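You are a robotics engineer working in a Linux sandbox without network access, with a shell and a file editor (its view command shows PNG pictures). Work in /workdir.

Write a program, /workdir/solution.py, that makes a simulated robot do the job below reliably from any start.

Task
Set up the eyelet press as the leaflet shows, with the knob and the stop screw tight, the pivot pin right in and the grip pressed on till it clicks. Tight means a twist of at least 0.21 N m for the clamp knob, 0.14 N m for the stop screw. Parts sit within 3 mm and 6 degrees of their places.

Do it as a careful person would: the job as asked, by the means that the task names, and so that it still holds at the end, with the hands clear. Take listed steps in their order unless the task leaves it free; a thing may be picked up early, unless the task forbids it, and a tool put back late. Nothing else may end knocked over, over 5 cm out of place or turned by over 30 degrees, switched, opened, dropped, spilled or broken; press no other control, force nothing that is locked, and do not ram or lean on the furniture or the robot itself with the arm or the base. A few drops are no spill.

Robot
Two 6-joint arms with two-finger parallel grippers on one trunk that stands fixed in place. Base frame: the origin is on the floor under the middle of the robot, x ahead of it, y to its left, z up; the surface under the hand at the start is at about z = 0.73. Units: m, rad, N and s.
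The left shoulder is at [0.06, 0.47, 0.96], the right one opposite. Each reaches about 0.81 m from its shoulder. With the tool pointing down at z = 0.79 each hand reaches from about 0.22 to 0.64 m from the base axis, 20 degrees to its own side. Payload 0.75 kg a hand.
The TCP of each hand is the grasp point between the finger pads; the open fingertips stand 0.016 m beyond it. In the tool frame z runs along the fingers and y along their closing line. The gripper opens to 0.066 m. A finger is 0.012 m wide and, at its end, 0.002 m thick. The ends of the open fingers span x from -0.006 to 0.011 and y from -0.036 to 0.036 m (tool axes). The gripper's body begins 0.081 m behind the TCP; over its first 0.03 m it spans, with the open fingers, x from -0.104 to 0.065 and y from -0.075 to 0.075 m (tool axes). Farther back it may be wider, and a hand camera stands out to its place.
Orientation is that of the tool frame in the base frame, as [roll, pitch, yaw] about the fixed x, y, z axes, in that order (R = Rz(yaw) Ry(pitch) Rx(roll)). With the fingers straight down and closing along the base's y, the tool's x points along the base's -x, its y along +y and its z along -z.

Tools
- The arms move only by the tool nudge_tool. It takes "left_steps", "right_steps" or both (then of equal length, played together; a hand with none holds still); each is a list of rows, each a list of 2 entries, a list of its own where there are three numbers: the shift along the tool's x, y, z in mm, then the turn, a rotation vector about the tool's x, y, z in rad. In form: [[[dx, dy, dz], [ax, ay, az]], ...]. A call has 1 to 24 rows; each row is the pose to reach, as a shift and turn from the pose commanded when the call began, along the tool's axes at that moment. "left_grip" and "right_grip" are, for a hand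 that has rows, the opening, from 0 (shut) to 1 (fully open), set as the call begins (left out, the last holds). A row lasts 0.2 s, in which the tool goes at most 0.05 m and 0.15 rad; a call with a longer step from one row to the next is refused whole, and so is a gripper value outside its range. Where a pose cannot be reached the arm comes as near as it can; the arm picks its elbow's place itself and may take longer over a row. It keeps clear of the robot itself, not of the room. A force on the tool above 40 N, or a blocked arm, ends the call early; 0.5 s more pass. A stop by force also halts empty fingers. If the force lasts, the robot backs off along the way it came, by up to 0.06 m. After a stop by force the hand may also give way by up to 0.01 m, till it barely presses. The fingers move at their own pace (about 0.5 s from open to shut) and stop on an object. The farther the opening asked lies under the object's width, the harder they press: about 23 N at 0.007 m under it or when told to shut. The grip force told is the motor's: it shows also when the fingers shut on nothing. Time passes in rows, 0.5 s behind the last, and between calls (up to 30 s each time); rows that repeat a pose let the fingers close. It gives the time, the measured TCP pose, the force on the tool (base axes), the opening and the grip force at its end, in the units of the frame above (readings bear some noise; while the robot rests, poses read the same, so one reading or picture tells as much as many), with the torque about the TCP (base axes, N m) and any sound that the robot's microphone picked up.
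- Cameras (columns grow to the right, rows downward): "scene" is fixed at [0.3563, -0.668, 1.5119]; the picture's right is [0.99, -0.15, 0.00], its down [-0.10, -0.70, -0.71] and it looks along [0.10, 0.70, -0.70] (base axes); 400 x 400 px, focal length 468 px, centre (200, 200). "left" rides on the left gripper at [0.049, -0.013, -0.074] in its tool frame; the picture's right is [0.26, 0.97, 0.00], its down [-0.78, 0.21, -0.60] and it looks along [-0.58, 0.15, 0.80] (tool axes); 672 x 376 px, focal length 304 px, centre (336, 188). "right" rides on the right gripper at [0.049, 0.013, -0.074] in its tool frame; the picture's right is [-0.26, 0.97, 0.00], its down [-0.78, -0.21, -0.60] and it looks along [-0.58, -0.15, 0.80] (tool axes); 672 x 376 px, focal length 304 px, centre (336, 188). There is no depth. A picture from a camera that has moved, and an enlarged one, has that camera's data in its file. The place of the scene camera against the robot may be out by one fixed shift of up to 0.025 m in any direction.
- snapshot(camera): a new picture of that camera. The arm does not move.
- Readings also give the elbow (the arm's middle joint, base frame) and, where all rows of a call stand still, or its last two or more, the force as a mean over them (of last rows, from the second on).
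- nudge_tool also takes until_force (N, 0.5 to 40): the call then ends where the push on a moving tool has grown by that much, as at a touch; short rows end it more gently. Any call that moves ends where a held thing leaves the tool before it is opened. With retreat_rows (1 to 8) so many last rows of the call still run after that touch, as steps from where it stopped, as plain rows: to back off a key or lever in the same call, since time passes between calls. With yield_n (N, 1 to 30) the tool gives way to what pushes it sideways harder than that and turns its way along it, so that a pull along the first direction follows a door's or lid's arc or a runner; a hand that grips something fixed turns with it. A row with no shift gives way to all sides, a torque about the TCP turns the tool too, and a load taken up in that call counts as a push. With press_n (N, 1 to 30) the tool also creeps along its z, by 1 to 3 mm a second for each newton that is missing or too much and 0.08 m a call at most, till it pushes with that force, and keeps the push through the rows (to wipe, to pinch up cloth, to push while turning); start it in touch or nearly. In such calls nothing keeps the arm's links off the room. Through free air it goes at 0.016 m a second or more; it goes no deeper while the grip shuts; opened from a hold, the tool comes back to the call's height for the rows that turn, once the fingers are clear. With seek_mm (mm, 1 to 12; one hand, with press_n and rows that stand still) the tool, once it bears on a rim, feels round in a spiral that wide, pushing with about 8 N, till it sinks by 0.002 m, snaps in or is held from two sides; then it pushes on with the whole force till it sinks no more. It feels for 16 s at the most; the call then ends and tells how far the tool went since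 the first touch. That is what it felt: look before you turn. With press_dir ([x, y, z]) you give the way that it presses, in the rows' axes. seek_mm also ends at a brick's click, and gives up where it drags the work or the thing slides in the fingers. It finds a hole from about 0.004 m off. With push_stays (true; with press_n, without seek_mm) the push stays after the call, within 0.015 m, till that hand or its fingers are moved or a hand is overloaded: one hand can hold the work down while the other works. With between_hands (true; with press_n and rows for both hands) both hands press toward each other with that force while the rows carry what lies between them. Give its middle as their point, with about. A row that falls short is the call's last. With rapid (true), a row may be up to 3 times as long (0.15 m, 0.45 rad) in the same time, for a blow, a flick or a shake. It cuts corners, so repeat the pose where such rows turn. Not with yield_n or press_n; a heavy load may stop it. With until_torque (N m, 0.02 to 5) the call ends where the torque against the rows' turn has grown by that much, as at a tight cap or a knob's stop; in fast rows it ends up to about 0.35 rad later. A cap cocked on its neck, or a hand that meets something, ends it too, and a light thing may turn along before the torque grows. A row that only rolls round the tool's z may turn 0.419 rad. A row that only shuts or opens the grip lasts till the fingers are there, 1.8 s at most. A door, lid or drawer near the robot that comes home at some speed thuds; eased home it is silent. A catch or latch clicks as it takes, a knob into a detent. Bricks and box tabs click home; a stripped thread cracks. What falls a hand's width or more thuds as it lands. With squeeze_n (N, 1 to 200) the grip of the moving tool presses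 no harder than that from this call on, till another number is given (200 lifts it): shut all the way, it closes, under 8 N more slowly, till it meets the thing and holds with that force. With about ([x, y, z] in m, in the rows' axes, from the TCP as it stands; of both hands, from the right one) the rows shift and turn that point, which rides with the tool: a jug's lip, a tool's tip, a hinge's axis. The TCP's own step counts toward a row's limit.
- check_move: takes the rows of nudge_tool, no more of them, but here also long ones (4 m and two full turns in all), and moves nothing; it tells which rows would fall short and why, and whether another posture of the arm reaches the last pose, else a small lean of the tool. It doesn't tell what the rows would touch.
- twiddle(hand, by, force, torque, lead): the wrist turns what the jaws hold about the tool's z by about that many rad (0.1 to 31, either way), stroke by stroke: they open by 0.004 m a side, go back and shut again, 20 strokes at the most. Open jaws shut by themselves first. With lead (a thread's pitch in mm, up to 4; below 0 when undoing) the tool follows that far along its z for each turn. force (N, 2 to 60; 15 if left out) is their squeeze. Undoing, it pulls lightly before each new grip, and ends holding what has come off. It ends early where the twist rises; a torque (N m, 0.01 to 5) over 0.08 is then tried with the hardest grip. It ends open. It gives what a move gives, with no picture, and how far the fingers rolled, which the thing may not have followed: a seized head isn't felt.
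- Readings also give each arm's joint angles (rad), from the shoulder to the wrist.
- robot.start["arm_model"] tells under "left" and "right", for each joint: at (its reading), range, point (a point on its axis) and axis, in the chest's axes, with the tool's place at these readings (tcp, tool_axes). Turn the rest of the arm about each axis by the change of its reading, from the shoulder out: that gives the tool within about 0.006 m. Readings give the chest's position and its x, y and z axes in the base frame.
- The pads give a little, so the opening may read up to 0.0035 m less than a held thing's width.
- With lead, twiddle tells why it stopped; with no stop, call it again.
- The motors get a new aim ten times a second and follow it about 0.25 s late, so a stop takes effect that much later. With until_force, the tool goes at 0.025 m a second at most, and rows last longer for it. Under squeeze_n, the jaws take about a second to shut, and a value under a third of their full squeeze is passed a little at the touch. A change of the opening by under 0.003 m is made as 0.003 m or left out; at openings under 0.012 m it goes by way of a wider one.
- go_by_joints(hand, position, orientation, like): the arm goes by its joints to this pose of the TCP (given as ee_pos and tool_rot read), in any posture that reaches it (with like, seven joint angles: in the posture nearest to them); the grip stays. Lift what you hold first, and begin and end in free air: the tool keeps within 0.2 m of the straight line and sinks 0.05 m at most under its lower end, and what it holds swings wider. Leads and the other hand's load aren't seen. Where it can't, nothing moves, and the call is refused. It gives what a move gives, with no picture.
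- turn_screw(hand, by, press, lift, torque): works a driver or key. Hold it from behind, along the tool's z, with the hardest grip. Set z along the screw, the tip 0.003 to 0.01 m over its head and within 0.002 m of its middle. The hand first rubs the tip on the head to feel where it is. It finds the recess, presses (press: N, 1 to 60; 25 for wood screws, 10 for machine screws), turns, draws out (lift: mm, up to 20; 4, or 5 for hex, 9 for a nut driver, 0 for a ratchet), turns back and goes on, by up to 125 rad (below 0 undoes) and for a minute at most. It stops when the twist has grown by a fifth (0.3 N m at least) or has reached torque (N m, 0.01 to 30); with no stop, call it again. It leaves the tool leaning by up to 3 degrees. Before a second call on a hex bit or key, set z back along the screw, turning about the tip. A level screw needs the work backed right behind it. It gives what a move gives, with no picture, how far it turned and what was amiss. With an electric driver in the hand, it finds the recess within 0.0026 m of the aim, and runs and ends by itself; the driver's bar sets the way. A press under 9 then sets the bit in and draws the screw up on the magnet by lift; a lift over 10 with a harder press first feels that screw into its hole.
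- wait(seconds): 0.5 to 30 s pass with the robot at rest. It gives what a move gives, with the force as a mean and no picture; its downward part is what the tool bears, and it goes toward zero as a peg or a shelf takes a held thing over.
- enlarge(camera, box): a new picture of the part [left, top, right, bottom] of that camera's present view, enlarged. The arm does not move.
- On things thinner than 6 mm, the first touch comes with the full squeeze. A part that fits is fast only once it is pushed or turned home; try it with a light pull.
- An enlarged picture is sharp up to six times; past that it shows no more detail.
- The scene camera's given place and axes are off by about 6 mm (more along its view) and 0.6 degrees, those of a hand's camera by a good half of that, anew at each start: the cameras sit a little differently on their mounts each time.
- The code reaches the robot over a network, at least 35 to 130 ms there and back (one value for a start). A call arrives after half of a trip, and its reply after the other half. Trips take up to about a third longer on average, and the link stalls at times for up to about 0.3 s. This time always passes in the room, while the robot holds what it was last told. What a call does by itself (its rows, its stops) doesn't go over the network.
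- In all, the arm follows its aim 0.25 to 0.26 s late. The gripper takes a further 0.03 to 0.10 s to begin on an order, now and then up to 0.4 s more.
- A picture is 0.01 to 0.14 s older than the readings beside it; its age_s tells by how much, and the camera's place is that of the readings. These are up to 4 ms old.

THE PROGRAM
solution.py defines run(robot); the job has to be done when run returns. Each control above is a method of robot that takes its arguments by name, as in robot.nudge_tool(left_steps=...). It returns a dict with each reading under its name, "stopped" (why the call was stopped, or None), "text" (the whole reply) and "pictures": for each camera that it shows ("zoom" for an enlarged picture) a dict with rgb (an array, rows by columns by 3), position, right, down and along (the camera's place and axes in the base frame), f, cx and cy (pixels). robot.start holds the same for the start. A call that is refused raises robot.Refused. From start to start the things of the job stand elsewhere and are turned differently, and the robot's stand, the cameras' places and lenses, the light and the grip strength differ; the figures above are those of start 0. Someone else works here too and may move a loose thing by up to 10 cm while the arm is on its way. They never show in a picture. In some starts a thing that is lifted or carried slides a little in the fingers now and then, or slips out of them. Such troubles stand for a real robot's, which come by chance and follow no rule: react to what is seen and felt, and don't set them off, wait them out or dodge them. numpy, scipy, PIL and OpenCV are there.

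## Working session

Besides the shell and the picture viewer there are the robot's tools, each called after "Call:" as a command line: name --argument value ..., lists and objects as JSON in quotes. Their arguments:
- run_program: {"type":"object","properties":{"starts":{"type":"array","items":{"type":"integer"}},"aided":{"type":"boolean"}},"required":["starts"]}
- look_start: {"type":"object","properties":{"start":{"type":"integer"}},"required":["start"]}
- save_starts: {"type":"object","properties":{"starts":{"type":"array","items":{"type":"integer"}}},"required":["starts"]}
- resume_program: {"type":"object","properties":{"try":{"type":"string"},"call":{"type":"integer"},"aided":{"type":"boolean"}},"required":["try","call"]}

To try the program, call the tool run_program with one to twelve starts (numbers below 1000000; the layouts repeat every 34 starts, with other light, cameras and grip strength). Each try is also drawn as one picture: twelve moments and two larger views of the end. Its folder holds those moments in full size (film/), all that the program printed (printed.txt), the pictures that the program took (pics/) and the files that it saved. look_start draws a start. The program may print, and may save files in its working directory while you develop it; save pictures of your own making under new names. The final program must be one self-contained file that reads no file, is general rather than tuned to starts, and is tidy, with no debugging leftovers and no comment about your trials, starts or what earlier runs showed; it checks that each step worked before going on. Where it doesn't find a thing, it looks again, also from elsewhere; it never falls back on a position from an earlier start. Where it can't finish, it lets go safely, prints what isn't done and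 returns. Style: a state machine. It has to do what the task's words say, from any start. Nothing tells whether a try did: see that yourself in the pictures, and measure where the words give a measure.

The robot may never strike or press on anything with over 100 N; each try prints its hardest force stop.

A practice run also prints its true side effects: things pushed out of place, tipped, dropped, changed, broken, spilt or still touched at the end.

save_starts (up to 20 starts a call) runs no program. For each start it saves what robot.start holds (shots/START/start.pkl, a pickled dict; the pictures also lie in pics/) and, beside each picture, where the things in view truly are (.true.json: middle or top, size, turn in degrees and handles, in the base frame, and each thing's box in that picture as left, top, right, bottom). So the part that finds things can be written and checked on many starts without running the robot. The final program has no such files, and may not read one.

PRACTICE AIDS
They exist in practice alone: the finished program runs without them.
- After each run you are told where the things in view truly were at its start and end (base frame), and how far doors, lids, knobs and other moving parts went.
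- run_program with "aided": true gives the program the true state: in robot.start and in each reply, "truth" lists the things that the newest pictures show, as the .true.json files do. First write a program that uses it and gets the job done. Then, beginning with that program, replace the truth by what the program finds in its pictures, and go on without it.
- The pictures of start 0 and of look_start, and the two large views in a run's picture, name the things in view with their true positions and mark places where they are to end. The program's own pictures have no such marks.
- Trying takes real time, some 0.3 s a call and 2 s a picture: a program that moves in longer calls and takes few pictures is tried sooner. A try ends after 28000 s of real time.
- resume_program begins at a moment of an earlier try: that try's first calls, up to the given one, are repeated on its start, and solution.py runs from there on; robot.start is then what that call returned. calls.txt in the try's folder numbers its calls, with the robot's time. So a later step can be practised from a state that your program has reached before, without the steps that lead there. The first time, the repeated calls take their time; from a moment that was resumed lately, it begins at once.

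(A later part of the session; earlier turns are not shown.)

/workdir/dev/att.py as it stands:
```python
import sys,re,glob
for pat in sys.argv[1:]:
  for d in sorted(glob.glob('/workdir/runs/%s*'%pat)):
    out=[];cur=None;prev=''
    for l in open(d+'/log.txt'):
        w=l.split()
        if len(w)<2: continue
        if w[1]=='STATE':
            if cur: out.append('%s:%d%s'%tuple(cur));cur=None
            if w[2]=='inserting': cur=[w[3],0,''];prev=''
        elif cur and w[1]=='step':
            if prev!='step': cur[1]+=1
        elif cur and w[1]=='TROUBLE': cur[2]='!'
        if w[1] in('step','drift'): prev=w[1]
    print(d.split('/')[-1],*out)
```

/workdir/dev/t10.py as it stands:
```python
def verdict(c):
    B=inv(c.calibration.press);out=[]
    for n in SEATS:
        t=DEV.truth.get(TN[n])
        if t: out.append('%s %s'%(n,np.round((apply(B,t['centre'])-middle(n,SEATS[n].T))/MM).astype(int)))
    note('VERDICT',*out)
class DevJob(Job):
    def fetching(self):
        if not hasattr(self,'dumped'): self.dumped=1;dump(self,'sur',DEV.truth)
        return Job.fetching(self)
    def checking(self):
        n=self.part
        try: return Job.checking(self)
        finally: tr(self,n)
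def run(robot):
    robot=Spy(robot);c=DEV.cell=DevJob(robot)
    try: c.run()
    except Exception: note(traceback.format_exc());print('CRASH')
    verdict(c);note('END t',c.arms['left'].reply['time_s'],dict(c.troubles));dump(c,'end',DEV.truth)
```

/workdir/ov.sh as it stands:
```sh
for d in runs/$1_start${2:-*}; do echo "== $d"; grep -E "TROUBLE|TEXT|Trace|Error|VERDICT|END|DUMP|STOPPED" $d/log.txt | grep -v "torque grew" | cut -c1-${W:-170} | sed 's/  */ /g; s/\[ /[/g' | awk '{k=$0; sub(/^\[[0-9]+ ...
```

```bash
cd /workdir && W=130 bash ov.sh 038 | grep -v "DUMP\|arm was stopped\|END t\|heard: snap"; python dev/att.py 038 | cut -c1-200
```

```text
== runs/038_start0
[140] STOPPED nudge_tool stopped in row 10 (left hand): the held thing left the tool; the commanded pose is now the measured one
[141] TROUBLE the die has slipped out 
[250] TROUBLE the die does not go in 
[865] TROUBLE the pin does not go in 
   (x2)
[1229] VERDICT shoe [6 -1 0] die [6 -1 0] knob [7 -2 0] screw [7 -1 0] spring [5 -1 0] ram [7 -1 0] lever [5 -1 0] p
== runs/038_start1
[133] TROUBLE the shoe is not where it was 
[746] TROUBLE the pin does not go in 
[944] VERDICT shoe [3 -1 0] die [3 -1 0] knob [3 -2 0] screw [3 -1 0] spring [3 -2 0] ram [3 -1 0] lever [2 -1 0] pi
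== runs/038_start10
[506] TROUBLE the screw does not go in 
[974] VERDICT shoe [0 0 -1] die [0 -1 0] knob [0 -1 -1] screw [1 -1 0] spring [0 -1 -1] ram [1 -1 -1] lever [-1 0 -1] pi
== runs/038_start13
[109] TROUBLE there is no way to handle the shoe 
   (x14)
[111] VERDICT shoe [-90 95 -14] die [-145 188 -14] knob [55 158 -11] screw [-35 241 -117] spring [-196 56 -120] ram [22 3
== runs/038_start2
[380] TROUBLE the die is not in its seat 
[399] TROUBLE there is no way to handle the die 
   (x13)
[401] VERDICT shoe [2 -3 -1] die [2 1 6] knob [3 -3 -1] screw [-23 299 -105] spring [-174 246 -121] ram [25 280 -35] lever [
== runs/038_start3
[335] TROUBLE the screw is not where it was 
[642] TROUBLE the lever does not go in 
   (x3)
[1029] VERDICT shoe [-2 1 0] die [-2 1 0] knob [-1 0 0] screw [-1 2 0] spring [-1 1 0] ram [-1 2 0] lever [-1 1 0] p
== runs/038_start4
[102] STOPPED nudge_tool stopped in row 1 (left hand): the held thing left the tool; the commanded pose is now the measured one
[194] TROUBLE the die was not found 
[847] VERDICT shoe [3 6 0] die [4 6 0] knob [3 5 0] screw [3 6 0] spring [3 6 0] ram [4 6 0] lever [3 6 0] pin [3 6 0] grip [2 4
== runs/038_start5
[97] TROUBLE there is no way to handle the shoe 
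   (x14)
[99] VERDICT shoe [-151 117 -14] die [-183 264 -14] knob [62 177 -11] screw [-74 341 -105] spring [133 218 -120] ram [12
038_start0 shoe:1 die:10! die:2 knob:1 screw:2 spring:1 ram:2 lever:2 pin:10! lever:5 pin:10! lever:2 pin:1 grip:1
038_start1 shoe:1 die:3 knob:1 screw:1 spring:1 ram:1 lever:4 pin:10! lever:4 pin:1 grip:1
038_start10 shoe:1 die:1 knob:1 screw:10! screw:2 spring:1 ram:1 lever:1 pin:8 grip:1
038_start13
038_start2 shoe:1 die:1 knob:1
038_start3 shoe:4 die:1 knob:1 screw:1 spring:1 ram:1 lever:10! lever:10! lever:10! lever:1 pin:2 grip:1
038_start4 shoe:1 die:1 knob:2 screw:1 spring:1 ram:1 lever:1 pin:2 grip:1
038_start5
```

```bash
cd /workdir && wc -l src/*.py dev/hooks.py dev/t10.py && cat mk.sh ov.sh rg.sh ed.sh && ls runs | tail -20
```

```text
   149 src/a_base.py
   120 src/b_shape.py
   233 src/c_models.py
   228 src/d_vision.py
   180 src/e_plan.py
    88 src/f_calib.py
   167 src/g_arm.py
   200 src/h_find.py
   396 src/i_sight.py
   227 src/j_hold.py
   254 src/k_work.py
   180 src/l_fit.py
   112 src/m_secure.py
   231 src/n_job.py
    56 dev/hooks.py
    19 dev/t10.py
  2840 total
#!/bin/bash
cd /workdir && cat src/*.py dev/hooks.py dev/$1.py > solution.py && python -m py_compile solution.py && python -m pyflakes solution.py 2>/dev/null | grep -v "imported but" | head
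for d in runs/$1_start${2:-*}; do echo "== $d"; grep -E "TROUBLE|TEXT|Trace|Error|VERDICT|END|DUMP|STOPPED" $d/log.txt | grep -v "torque grew" | cut -c1-${W:-170} | sed 's/  */ /g; s/\[ /[/g' | awk '{k=$0; sub(/^\[[0-9]+\] /,"",k); if(k==p){n++} else {if(n>0)print "   (x" n+1 ")"; n=0; print}; p=k} END{if(n>0)print "   (x" n+1 ")"}'; done
# rg.sh run start from to : log lines between call numbers
awk -v a=$3 -v b=$4 '{n=substr($1,2)+0; if(n>=a&&n<=b)print}' runs/$1_start$2/log.txt | sed "s/  */ /g; s/\[ /[/g; s/ \]/]/g; s/{'foot_top_z': //" | grep -vE "${X:-record| press | near |STATE}" | grep -E "${G:-.}" | cut -c1-${W:-150}
#!/bin/bash
# usage: bash ed.sh <<'E' ... E   (python with sub/between)
cd /workdir && (echo "from ed import *"; cat) | PYTHONPATH=dev:$PYTHONPATH python -
033_start2
033_start8
034_start2
035_start17
035_start2
035_start8
035_start9
036_start9
037_start2
037_start4
037_start6
037_start8
038_start0
038_start1
038_start10
038_start13
038_start2
038_start3
038_start4
038_start5
```

```bash
cd /workdir && cat src/n_job.py src/m_secure.py
```

```text
# ------------------------------------------------------------------- the job

# The forces with which a part is pushed home while it is held, and afterwards with the fingertips.
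PUSHES = {"shoe": (3,), "pin": (4,), "grip": (4, 8, 11, 14)}
POKES = {"shoe": (1.5, 3), "pin": (2, 5, 9), "grip": range(4, 35, 3)}
# The part that, once fitted, keeps another from being taken out.
LOCKS = {"shoe": "knob", "die": "ram", "spring": "ram", "ram": "lever"}
PATIENCE = 14


class Job(Finisher):
    """The state machine: each state does one step and gives the state that follows."""

    def __init__(self, robot):
        super().__init__(robot)
        self.part, self.moving, self.hand, self.stances = "shoe", None, "left", {}
        self.secured, self.checked, self.unseen, self.unfelt, self.unwanted = set(), set(), set(), set(), set()
        self.calibrated, self.reviewed = False, False
        self.searches, self.troubles = collections.Counter(), collections.Counter()

    def run(self):
        state = self.calibrating
        while state:
            note("STATE", state.__name__, self.part)
            try:
                state = state()
            except Exception as trouble:
                note("TROUBLE", trouble, "" if isinstance(trouble, Trouble) else traceback.format_exc())
                self.troubles[self.part] += 1
                state = self.recovering
            if state and self.troubles[self.part] > PATIENCE:
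                state = self.finishing

    def calibrating(self):
        views = []
        for hand in HANDS:
            self.park(OTHER[hand])
            self.find_press(hand)
            self.things = dict.fromkeys(("clutter", "backdrop"), self.calibration.press)
            views += self.calibrate(hand)
        self.things["leaflet"] = leaflet_pose(views, self.calibration.press)
        self.calibrated = True
        return self.choosing

    def missing(self):
        """The things that are to be looked for: all for a while, and the part that is due until it is found."""
        return [name for name in BOARDS[::-1] + tuple(SEATS) if name not in self.things and not self.holder(name)
                and (self.searches[name] < 2 or name in (self.part, MATES.get(self.part)))]

    def choosing(self):
        """Goes through the parts in the leaflet's order, and at the end checks them all once more."""
        due = [name for name in SEATS if name not in self.checked]
        if not due and not self.reviewed:
            self.checked, self.reviewed = set(), True
            return self.choosing
        if not due:
            return self.finishing
        self.part = "pin" if self.steadying else due[0]
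        if self.part in self.placed:
            return self.checking
        if self.missing():
            self.unwanted = set(SEATS)
        self.unwanted = {name for name in self.unwanted if self.holder(name)}
        if self.unwanted:
            return self.unloading
        if self.missing():
            return self.searching
        self.things.pop("clutter", None)
        return self.fetching

    def searching(self):
        """Looks for what is missing; a part that got lost and is not on the bench may have dropped into its seat."""
        names = self.missing()
        name = names[0]
        names = [name] if name in BOARDS else names
        centre = self.last_seen.get(name, apply(self.calibration.press, (-0.05, -0.25 if name == "rest" else 0.24, 0)))
        spread_by = (0.07 if name in self.last_seen else 0.17) * (1 + self.searches[name])
        self.survey(names, centre, spread_by)
        for sought in names:
            self.searches[sought] = 0 if sought in self.things else self.searches[sought] + 1
        if name in self.things:
            return self.choosing
        self.troubles[self.part] += 2 * (name in (self.part, MATES.get(self.part)))
        if name == self.part != "lever" and name in self.last_seen:
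            self.things[name] = self.frame(name) @ SEATS[name].T
            self.placed.add(name)
        raise Trouble("the " + name + " was not found")

    def next_moves(self):
        """The part to handle now and its stances. The pin has to be in hand before the lever goes to its seat."""
        if self.part != "lever":
            return self.plan_past_others(self.part)
        if self.holder("pin"):
            chain = self.plan("pin")
            return self.plan_past_others("lever") if len(chain) == 1 else ("pin", chain)
        name, chain = self.plan_past_others("lever")
        return self.plan_past_others("pin") if name == "lever" and 0 < len(chain) < 3 else (name, chain)

    def fetching(self):
        """Makes the next move toward holding the part that is due before its seat; a mate that finds no way books its stance first."""
        self.moving, chain = self.next_moves()
        note("PLAN", self.moving, " | ".join("%s c%.1f+%.1f t%.0f" % (s.hand[0], s.cost, s.hold.cost, math.acos(min(1, -s.T[2, 2])) / DEG) for s in chain))
        if not chain:
            self.unwanted, self.booked = set(SEATS), {}
            self.make_room(self.moving)
            if self.moving in MATES:
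                self.plan(self.moving)
            raise Trouble("there is no way to handle the " + self.moving)
        self.hand, self.stances[self.moving] = chain[0].hand, chain[0]
        if chain[0].place.seated:
            return self.inserting
        if self.holder(self.moving):
            self.put(chain[0])
        else:
            self.troubles[self.part] += 0.25
            self.take(self.moving, chain[0])
            self.unwanted = set() if chain[-1].place.seated else {self.moving}
        return self.choosing

    def unloading(self):
        """Lays a held part on a clear spot of the bench."""
        self.steadying, self.moving = None, max(self.unwanted)
        hand = self.holder(self.moving)
        self.withdraw(hand)
        for drop in (0, 0.003, 0.008):
            if chain := self.plan(self.moving, aside=True, drop=drop):
                self.put(chain[0])
                break
        self.free(hand)
        return self.choosing

    def inserting(self):
        self.stances[self.part] = self.insert(self.stances[self.part])
        if self.part != "lever":
            return self.releasing
        self.steadying = self.hand
        self.arms[self.hand].relax()
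        return self.choosing

    def releasing(self):
        """Pushes the part home, if it is one that is pushed, and lets go of it."""
        arm, stance = self.arms[self.hand], self.stances[self.part]
        for force in PUSHES.get(self.part, ()):
            if not arm.clicked():
                self.push(stance, 0, force)
        self.placed.add(self.part)
        self.secured = self.secured | {self.part} if arm.clicked() and self.part == "grip" else self.secured - {self.part}
        self.let_go(stance)
        return self.checking

    def checking(self):
        """Looks whether the part sits as it should, and decides what it still needs."""
        name = self.part
        self.unseen.discard(name)
        locked = LOCKS.get(name) in self.placed
        if not self.measure(name, self.hand, 0.0022 if locked else math.inf):
            if locked or name in self.secured - {"shoe", "pin"} or self.reviewed and name == "lever":
                self.checked.add(name)
                self.unseen.add(name)
                return self.choosing
            undone = {name, "pin", "grip"} if name == "lever" else {name}
            self.placed, self.checked = self.placed - undone, self.checked - undone
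            self.forget(name)
            raise Trouble("the " + name + " is not in its seat")
        if name not in self.secured:
            if name in TWISTS:
                return self.tightening
            if name == "grip" or name in POKES and self.shortfall(name) > 0.0007:
                return self.pressing
        if self.shortfall(name) > (0.0012 if name in TWISTS else 0.0022):
            self.secured.discard(name)
            self.placed -= {name} - set(TWISTS) - set(POKES)
            raise Trouble("the " + name + " is not right in")
        self.checked.add(name)
        if name == "die" and "knob" not in self.placed and self.shortfall("shoe") > 0.0007:
            self.checked.remove("shoe")
            self.secured.discard("shoe")
        if self.steadying:
            self.part, self.hand, self.steadying = "lever", self.steadying, None
            return self.releasing
        return self.choosing

    def tightening(self):
        """Tightens a thread, and once more if the joints' friction hid the twist the first time."""
        if self.tighten(self.part):
            self.unfelt.discard(self.part)
        elif self.part not in self.unfelt:
            self.unfelt.add(self.part)
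            return self.checking
        self.secured |= {self.part, SEATS[self.part].host}
        self.checked -= {"die"} if self.part == "knob" else set()
        return self.checking

    def pressing(self):
        if not self.poke(self.part, POKES[self.part]) and self.part == "grip":
            raise Trouble("the grip has not clicked")
        self.secured.add(self.part)
        return self.checking

    def recovering(self):
        """Finds out what the hands still hold and gets them clear; the part that gave trouble will be taken up afresh."""
        for hand, (name, G) in list(self.held.items()):
            self.arms[hand].grip(0)
            if self.arms[hand].width < EMPTY:
                along, across = self.misfit(hand)
                self.things[name] = self.arms[hand].tool() @ self.held.pop(hand)[1]
                if name == self.part != "lever" and along < SEATS[name].entry + 0.02 and norm(across) < 0.015:
                    self.placed.add(name)
                else:
                    self.forget(name)
        if self.steadying and not (self.holder("lever") and "pin" in self.placed):
            self.steadying, self.unwanted = None, set(MATES)
        self.unwanted.add(self.moving)
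        self.checked -= {SEATS[self.part].host} - self.secured
        for hand in set(HANDS) - {self.steadying}:
            self.withdraw(hand)
        return self.choosing if self.calibrated else self.calibrating

    def finishing(self):
        """Lays down what the hands still hold, takes them clear of the press and reports."""
        self.steadying = None
        for hand in HANDS:
            try:
                self.free(hand)
                self.park(hand)
            except Exception as trouble:
                print("The", hand, "hand could not be parked:", trouble)
        due = [name for name in SEATS if name not in self.checked - self.unseen - self.unfelt]
        print("Not fitted, or not confirmed: " + ", ".join(due) if due else "The press is set up.")


# ------------------------------------------------------ checking and securing

class Finisher(Fitter):
    """Checks parts that are in their seats, and drives them home."""

    def shortfall(self, name):
        """How far a part in its seat still has to go."""
        return (SEATS[name].T[:3, 3] - apply(inv(self.frame(name)), self.things[name][:3, 3])) @ SEATS[name].way

    def fit_seated(self, hand, name, views, least, within=math.inf):
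        """Fits a part on the line of its way in; tells whether it is there, straight and within so much of its seat."""
        shape, seat, frame, others = SHAPES[name], SEATS[name], self.frame(name), self.screens(hand, [name])
        turn = (0.005, 0.005, 0.015) if name == "shoe" else (0.03, 0.03, 0.6 if name in SPINS else 0.03)
        prior = spread(0.0003 if name == "lever" else 0.0008 + 0.004 * np.abs(seat.way), turn, frame[:3, :3])
        rough = views[-1].crop(middle(name, frame @ seat.T), shape.radius + 0.025, 2200)
        distances = (0,) if name == "lever" else (0, 0.003, 0.006, 0.009, self.shortfall(name))
        starts = [spun(seat.before(frame, d), a * DEG) for d in distances if d < within for a in SPINS.get(name, (0,))]
        fits = [(fit_edges(shape, T, [rough], prior, others, (4, 3, 2), most=300), T) for T in starts]
        fit, start = max(fits, key=lambda pair: pair[0].support)
        fit = fit_edges(shape, fit.T, views, prior, others, (3, 2, 1.3), start)
        off = gap(frame @ seat.T, fit.T)[0] @ frame[:3, :3]
        astray = max(norm(np.cross(off, seat.way)), off @ seat.way)
        straight = astray < 0.003 and norm(swing(start[:3, 2], fit.T[:3, 2])) < 6 * DEG
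        there = merit(fit) > least and straight and -off @ seat.way < within
        note("seated", name, merit(fit), fit.count, off / MM, swing(start[:3, 2], fit.T[:3, 2]) / DEG, colour_share(name, fit.T, views[-1], self.neutral[hand]))
        show("seated_" + name, views[-1], [(shape, fit.T)], others)
        if there:
            self.things[name] = fit.T
        return there

    def measure(self, name, hand, within):
        """Sees a part and the press in the same pictures, from other sides if need be; tells whether it is in its seat."""
        seat = SEATS[name]
        place = self.frame(name) @ seat.T
        spot = apply(place, (-0.05, 0, 0.012) if name == "shoe" else EZ * PINCHES[name][0][0] * MM)
        for eye in [eye for eye in (hand, OTHER[hand], hand) if eye != self.steadying]:
            side = self.broadside(eye, name, spot) + self.rng.normal(size=3) * 0.1
            self.park(OTHER[eye])
            if self.visit(eye, spot, 0.18 + SHAPES[name].radius / 2, side, without=SEATS, room=0.025):
                views = [self.look(eye), self.look(eye, middle(name, place), SHAPES[name].radius + 0.025)]
                framed = self.sight_press(eye, views) and (seat.host == "press" or self.fit_seated(eye, seat.host, views, 0.4))
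                if framed and self.fit_seated(eye, name, views, 0.54, within):
                    return True
        return False

    def stroke(self, sweep, height, squeeze):
        """Grips a head, turns it through a sweep, opens and turns back; tells the turns made and the twist felt at their end."""
        hand, arm = sweep[0].hand, self.arms[sweep[0].hand]
        path = arm.postures([shifted(stance.T, EZ * height) for stance in sweep])
        arm.opening = 0
        arm.follow(path[1:], pace=1, free=False, push=-EZ, squeeze_n=squeeze)
        reached = int(np.argmin([norm(q - arm.angles()) for q in path]))
        twist = (arm.reply[hand + "_torque"] + np.cross(gap(sweep[0].place.P, arm.tool())[0], arm.reply[hand + "_ft_force"]))[2]
        note("stroke", height / MM, reached, len(path) - 1, arm.width / MM, twist, arm.reply[hand + "_torque"][2], arm.reply[hand + "_ft_force"])
        if abs(arm.width - sweep[0].hold.width) > 0.005:
            raise Trouble("the fingers missed the head that they were to turn")
        arm.opening = sweep[0].opening
        arm.follow(path[max(reached - 1, 0)::-1], pace=1, squeeze_n=200)
        return reached / (len(path) - 1) * (len(sweep) - 1) * NOTCH / 360, twist

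    def tighten(self, name):
        """Runs a thread down with a grip that slips before it strips; tells whether the twist grew by as much as is asked."""
        sweep = best_sweep(name, self.calibration.press @ SEATS[name].T, self.spaces(name))
        if not sweep:
            raise Trouble("there is no way to turn the " + name)
        hand, arm, height = sweep[0].hand, self.arms[sweep[0].hand], self.shortfall(name)
        height = THREAD if height > THREAD - 0.002 else height
        T = shifted(sweep[0].T, EZ * height)
        self.park(OTHER[hand])
        self.withdraw(hand)
        arm.opening = sweep[0].opening = sweep[0].hold.width + 0.012
        self.travel(hand, inverse(hand, shifted(T, -T[:3, 2] * 0.04)))
        self.sight_press(hand, [self.look(hand)])
        self.way_out[hand] = (T, -T[:3, 2] * 0.04, arm.opening)
        arm.settle(T, PINCH, 0.001)
        loose, felt = [0.1], 0
        while height > (-0.3 if felt > 1 else -1.5) * PITCH:
            turns, twist = self.stroke(sweep, max(height, 0), 22 if height > PITCH else 30)
            height -= max(turns, 0.05) * PITCH
            if height > PITCH:
                loose.append(twist)
            else:
                felt += twist - np.median(loose) > TWISTS[name]
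        self.withdraw(hand)
        return felt > 0

    def poke(self, name, forces):
        """Presses a part home with shut fingertips, harder and harder; tells whether it clicked."""
        stance = best_poke(name, self.things[name], self.spaces(name))
        if stance is None:
            raise Trouble("there is no way to press on the " + name)
        hand, arm, out = stance.hand, self.arms[stance.hand], stance.place.exits[0]
        self.park(OTHER[hand])
        self.withdraw(hand)
        arm.opening = 0
        self.travel(hand, inverse(hand, shifted(stance.T, out)))
        self.way_out[hand] = (stance.T, out, 0)
        arm.settle(shifted(stance.T, unit(out) * 0.003), limit=0.001)
        T, arm.heard = shifted(stance.T, -unit(out) * self.shortfall(name)), ""
        aim = T
        for force in forces:
            stopped = arm.line(aim, free=False, pace=0.003, push=-unit(out) * force)
            stray = gap(arm.tool(), T)[0]
            note("poke", force, -stray @ self.calibration.press[:3, :3] / MM, np.array(arm.reply[hand + "_ft_force"]) @ self.calibration.press[:3, :3])
            if stopped or arm.clicked() or norm(stray) > 0.007:
                break
            aim = shifted(aim, stray - unit(out) * (stray @ unit(out)))
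        arm.relax()
        self.withdraw(hand)
        return arm.clicked()
```

```bash
cd /workdir && cat src/k_work.py
```

```text
# ------------------------------------------------------------------ handling

LIFT = EZ * 0.035
# The lever stays in its place only once the pin is in, so the two hands fit them together.
MATES = {"lever": "pin", "pin": "lever"}
# The least twist that counts as tight, the threads' pitch, and how far above its seat a thread catches.
TWISTS, PITCH, THREAD = {"knob": 0.21, "screw": 0.14}, 0.001, 0.0061
# The tilts in which a part may be put down on the bench.
LAID = {"shoe": (0,), "die": (0, 62), "knob": (90, 180), "screw": (90, 180), "spring": (0, 90), "ram": (86,), "lever": (90,),
        "pin": (85, 180), "grip": (90,)}


class Handler(Cell):
    """Takes parts up and puts them down."""

    def __init__(self, robot):
        super().__init__(robot)
        self.placed, self.trodden, self.last_seen, self.booked = set(), np.zeros((0, 2)), {}, {}

    def holder(self, name):
        return next((hand for hand, (held, _) in self.held.items() if held == name), None)

    def frame(self, name):
        """The press's pose as it is implied by what a part goes into."""
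        host, press = SEATS[name].host, self.calibration.press
        if host not in self.placed:
            return press
        return matched(host, self.things[host], press @ SEATS[host].T) @ inv(SEATS[host].T)

    def ground(self):
        """The edges of the stretch of bench on which things have been seen to stand."""
        corners = [apply(T, np.vstack(SHAPES[n].pieces)[::3])[:, :2] for n, T in self.things.items() if n in RESTS]
        corners += [self.trodden, apply(self.calibration.press, [(-0.2, -0.12, 0), (-0.2, 0.25, 0), (0.05, 0, 0)])[:, :2]]
        hull = ConvexHull(np.vstack(corners))
        self.trodden = hull.points[hull.vertices]
        return hull.equations

    def stations(self, name, count, goal, drop):
        """Places where a part may be put down: at so many clear spots for each hand, and as many for both."""
        edges, shape = self.ground(), SHAPES[name]
        taken = self.obstacles([name])
        if name != "shoe" and "shoe" not in self.placed:
            taken.append((SHAPES["shoe"], shifted(SEATS["shoe"].before(self.calibration.press, 0.08), -EZ * 0.014)))

        def room(P):
            inside = -(P[:, :2] @ edges[:, :2].T + edges[:, 2]).max(1)
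            return np.min([s.distance(apply(inv(T), P)) for s, T in taken] + [3 * inside + 0.06], axis=0)

        cells = np.array([(x, y, BENCH_Z + 0.005) for x in np.arange(0.28, 0.62, 0.01) for y in np.arange(-0.4, 0.45, 0.01)])
        tight = np.maximum(0.07 + shape.radius - room(cells), 0) ** 2 * 40 + np.maximum(0.33 - cells[:, 0], 0)
        tight += 2 * np.maximum(-0.15 - apply(inv(self.calibration.press), cells)[:, 0], 0)
        reach = [np.abs(np.linalg.norm((cells - SHOULDER[hand])[:, :2], axis=1) - 0.42) for hand in HANDS]
        turns = [rot(EZ * yaw * DEG) @ rot(EY * tilt * DEG) for tilt in LAID[name] + (100,) * (name == "die" and count > 1)
                 for yaw in range(0, 360, 30 if tilt % 180 or name == "shoe" else 360)]
        places = []
        for far in (reach + [np.maximum(*reach)]) * count:
            spot = cells[(tight + far).argmin()]
            tight += 10 * (np.linalg.norm(cells - spot, axis=1) < 0.055)
            for R in turns:
                if room(apply(laid(name, R, spot), shape.P[::len(shape.P) // 60])).min() > 0.008:
                    places.append(Place(shifted(laid(name, R, spot), EZ * drop), [LIFT], goal=goal))
                    for roll in (-1, 1) * (name == "lever" and not goal):
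                        places.append(Place(laid(name, R @ rot(EZ * roll * 90 * DEG), spot), [LIFT]))
                        tipped = shifted(laid(name, R @ rot(EZ * roll * 52 * DEG), spot), EZ * 0.005)
                        places.append(Place(tipped, [LIFT], slant=0.8, settles=places[-1]))
        return places

    def spaces(self, name, *without):
        """The free space of each hand that is at liberty to handle a part."""
        return {hand: Space(hand, self.obstacles((name,) + without), OPEN, None, self.steadying and self.body(self.steadying))
                for hand in HANDS if self.held.get(hand, [name])[0] == name}

    def resting_place(self, name):
        """Where a part lies. It leaves its seat the way it came, and near the press it is lifted no higher than need be."""
        T, seat, frame = self.things[name], SEATS[name], self.frame(name)
        way, d = frame[:3, :3] @ seat.way, gap(matched(name, T, frame @ seat.T), frame @ seat.T)[0]
        if -0.004 < d @ way < seat.rim and norm(np.cross(d, way)) < 0.004:
            return Place(T, [way * (d @ way - seat.entry)], slant=0.75)
        cramped = SHAPES["press"].distance(apply(inv(self.calibration.press), [middle(name, T)]))[0] < 0.03
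        lift = EZ * 0.05 if name == "ram" else EZ * (0.022 if name == "knob" else 0.013) if cramped else LIFT
        return Place(T, [lift], slant=0.75, rolls=np.array([0, -8, 8, -15, 15] if name == "lever" else [0]) * DEG)

    def plan(self, name, aside=False, without=(), drop=0.0):
        """Stances that bring a part to its seat, or only out of the way; more places on the bench are tried as need be."""
        frame, seat = self.frame(name), SEATS[name]
        hand = self.holder(name)
        held = hand and (hand, Hold(squared(name, self.held[hand][1]), self.arms[hand].width + 0.001, planned=False))
        spaces = self.spaces(name, *without)
        out, chain = frame[:3, :3] @ seat.way * (seat.release - seat.entry), []
        for count in (0, 1, 4):
            places = [] if held else [self.resting_place(name)]
            places += self.stations(name, count, aside, drop)
            if not aside:
                places.append(Place(seat.before(frame, seat.release), [out] + [out + EZ * 0.02] * (name == "shoe"), seat.hands,
                                    slant=2, seated=True, rival=self.booked.get(MATES.get(name)), turn=8 * DEG * (name == "screw")))
            if any(place.goal for place in places):
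                cost, chain = cheapest_chain(name, places, spaces, held)
                if cost < (18, 36)[count > 0] - 8 * bool(held):
                    break
        if chain and name in MATES and not aside:
            last = chain[-1]
            self.booked[name] = body_balls(last.hand, last.q, last.opening)
        return chain

    def plan_past_others(self, name):
        """A part and its stances: this one, or first a loose one that lies on it, in its way in or in the hands' way."""
        seat, frame = SEATS[name], self.frame(name)
        loose = [other for other in SEATS if other in self.things and other != name and other not in self.placed]
        swept = [(seat.before(frame, d), 0.004) for d in np.linspace(0, seat.entry, 4)]
        if name in self.things:
            swept += [(shifted(self.things[name], EZ * rise), 0.0015) for rise in (0.005, 0.015)]

        def clearance(other):
            P = apply(self.things[other], SHAPES[other].P[::9])
            return min(SHAPES[name].distance(apply(inv(T), P)).min() - margin for T, margin in swept)

        loose.sort(key=clearance)
        for other in itertools.takewhile(lambda other: clearance(other) < 0, loose):
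            if chain := self.plan(other, aside=True):
                return other, chain
        own = self.plan(name)
        if not own or max(stance.cost for stance in own) > 12:
            near = [other for other in loose if clearance(other) < 0.09]
            for other in near:
                easier = self.plan(name, without=[other] if own else near)
                if easier and (not own or max(stance.cost for stance in easier) < 8) and (chain := self.plan(other, aside=True)):
                    return other, chain
        return name, own

    def make_room(self, name):
        """Draws back the assumed backdrop where a part that lies close to it shows that there is more room."""
        zone = self.things["backdrop"]
        if name in self.things and SHAPES["backdrop"].distance(apply(inv(zone), [middle(name, self.things[name])]))[0] < 0.05:
            self.things["backdrop"] = zone @ pose(None, (0.025, 0, -0.012))

    def aimed(self, name, stance):
        """The tool's pose for a stance, by the latest sight of the part, which has to agree with the plan."""
        T = matched(name, spun(self.things[name], stance.roll), stance.T @ stance.hold.G) @ inv(stance.hold.G)
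        if norm(gap(T, stance.T)[0]) > 0.006 or norm(gap(T, stance.T)[1]) > 10 * DEG:
            raise Trouble("the " + name + " lies otherwise than was thought")
        return T

    def forget(self, name):
        self.last_seen[name] = middle(name, self.things.pop(name))
        self.certainty.pop(name, None)

    def refresh(self, hand, name):
        """Looks closely at a resting part. If it is gone it is forgotten, and so is a board that has gone with it."""
        if self.sharpen(hand, name):
            return
        for board in [board for board in BOARDS if board in self.things]:
            under = [(SHAPES[board], self.things[board])]
            load = [part for part in SEATS if part in self.things and floor_under(middle(part, self.things[part]), under) > BENCH_Z]
            if name in load and not self.sharpen(hand, board):
                for thing in set(load + [board]) - {name}:
                    self.forget(thing)
        self.forget(name)
        raise Trouble("the " + name + " is not where it was")

    def view_afresh(self, hand, name):
        if name == "lever" or not self.in_sight(hand, name):
            self.visit(hand, middle(name, self.things[name]), 0.17 + SHAPES[name].radius, without=[name])
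        self.refresh(hand, name)

    def seize(self, name, stance):
        """Comes to a part in two stages, looking at each, and grips it; gives the tool's pose."""
        hand, arm, T = stance.hand, self.arms[stance.hand], stance.T
        self.park(OTHER[hand])
        self.withdraw(hand)
        arm.opening = OPEN
        if name == "lever":
            self.view_afresh(hand, name)
            self.aimed(name, stance)
        self.travel(hand, inverse(hand, shifted(T, stance.back * 0.06)))
        self.way_out[hand] = (T, stance.back * 0.06, stance.opening)
        for distance in (0.024, 0):
            if self.in_sight(hand, name):
                self.refresh(hand, name)
            T = self.aimed(name, stance)
            arm.opening = stance.opening
            arm.line(shifted(T, stance.back * (distance + 0.002)))
        arm.settle(T, PINCH, (0.0015, 0.0015, 0.001))
        note("at part", (inv(T) @ arm.tool())[:3, 3] / MM)
        before = inv(arm.tool()) @ spun(self.things[name], stance.roll)
        arm.grip(0)
        note("gripped", name, arm.width / MM, arm.reply[hand + "_finger_force"])
        if abs(arm.width - stance.hold.width) > 0.005:
            raise Trouble("the fingers missed the " + name)
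        self.held[hand] = (name, shifted(before, EY * (middle(name, stance.hold.G) - middle(name, before))[1]))
        del self.things[name], self.way_out[hand]
        return T

    def take(self, name, stance):
        """Lifts a part; if it has to be taken again, another hold will be preferred."""
        stance.hold.cost += 1.5
        T = self.seize(name, stance)
        self.way_out[stance.hand] = (T, stance.place.exits[0], stance.opening)
        self.withdraw(stance.hand)
        self.check_held(stance.hand)

    def check_grip(self, hand):
        """Makes sure, by an arm's last readings, that neither hand has lost its part."""
        for holder, (name, _) in self.held.items():
            if self.arms[hand].reply[holder + "_grip_width"] < EMPTY:
                raise Trouble("the " + name + " has slipped out")

    def check_held(self, hand, view=None):
        """Makes sure that a part is still in the fingers, and measures how it sits there."""
        self.check_grip(hand)
        if not self.inspect(hand, view):
            raise Trouble("the " + self.held[hand][0] + " is not made out in the fingers")

    def let_go(self, stance):
        """Opens the fingers and draws the hand away."""
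        arm = self.arms[stance.hand]
        name, G = self.held.pop(stance.hand)
        self.things[name] = arm.tool() @ G
        self.certainty.pop(name, None)
        self.way_out[stance.hand] = (arm.tool(), stance.back * 0.06, stance.opening)
        self.withdraw(stance.hand)

    def carried(self, hand, P, like):
        """The tool's pose, near like, that gives the held part the pose P."""
        name, G = self.held[hand]
        return matched(name, P, like @ G) @ inv(G)

    def put(self, stance):
        """Lays the held part on the bench."""
        hand, arm, P = stance.hand, self.arms[stance.hand], stance.T @ stance.hold.G
        name = self.held[hand][0]
        self.park(OTHER[hand])
        self.travel(hand, inverse(hand, shifted(stance.T, stance.place.exits[-1])))
        self.check_grip(hand)
        self.inspect(hand)
        T = self.carried(hand, P, stance.T)
        self.way_out[hand] = (T, LIFT, stance.opening)
        arm.line(shifted(T, EZ * 0.004))
        arm.line(shifted(T, -EZ * 0.0005), pace=0.003, free=False)
        self.let_go(stance)
        self.things[name] = matched(name, stance.place.settles.P, self.things[name])
        self.view_afresh(hand, name)

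    def free(self, hand):
        """Rids a hand of its part, whatever way it is held, by lowering it until it touches."""
        if hand in self.held:
            arm = self.arms[hand]
            self.park(hand)
            T = arm.tool()
            fall = apply(T, np.vstack([self.held_points(hand), (0, 0, 0.02)]))[:, 2].min() - floor_under(T[:3, 3], self.obstacles())
            arm.line(shifted(T, -EZ * (fall - 0.002)), free=False, until_force=20)
            self.last_seen[self.held.pop(hand)[0]] = arm.tool()[:3, 3]
            self.way_out[hand] = (arm.tool(), EZ * fall, OPEN)
```

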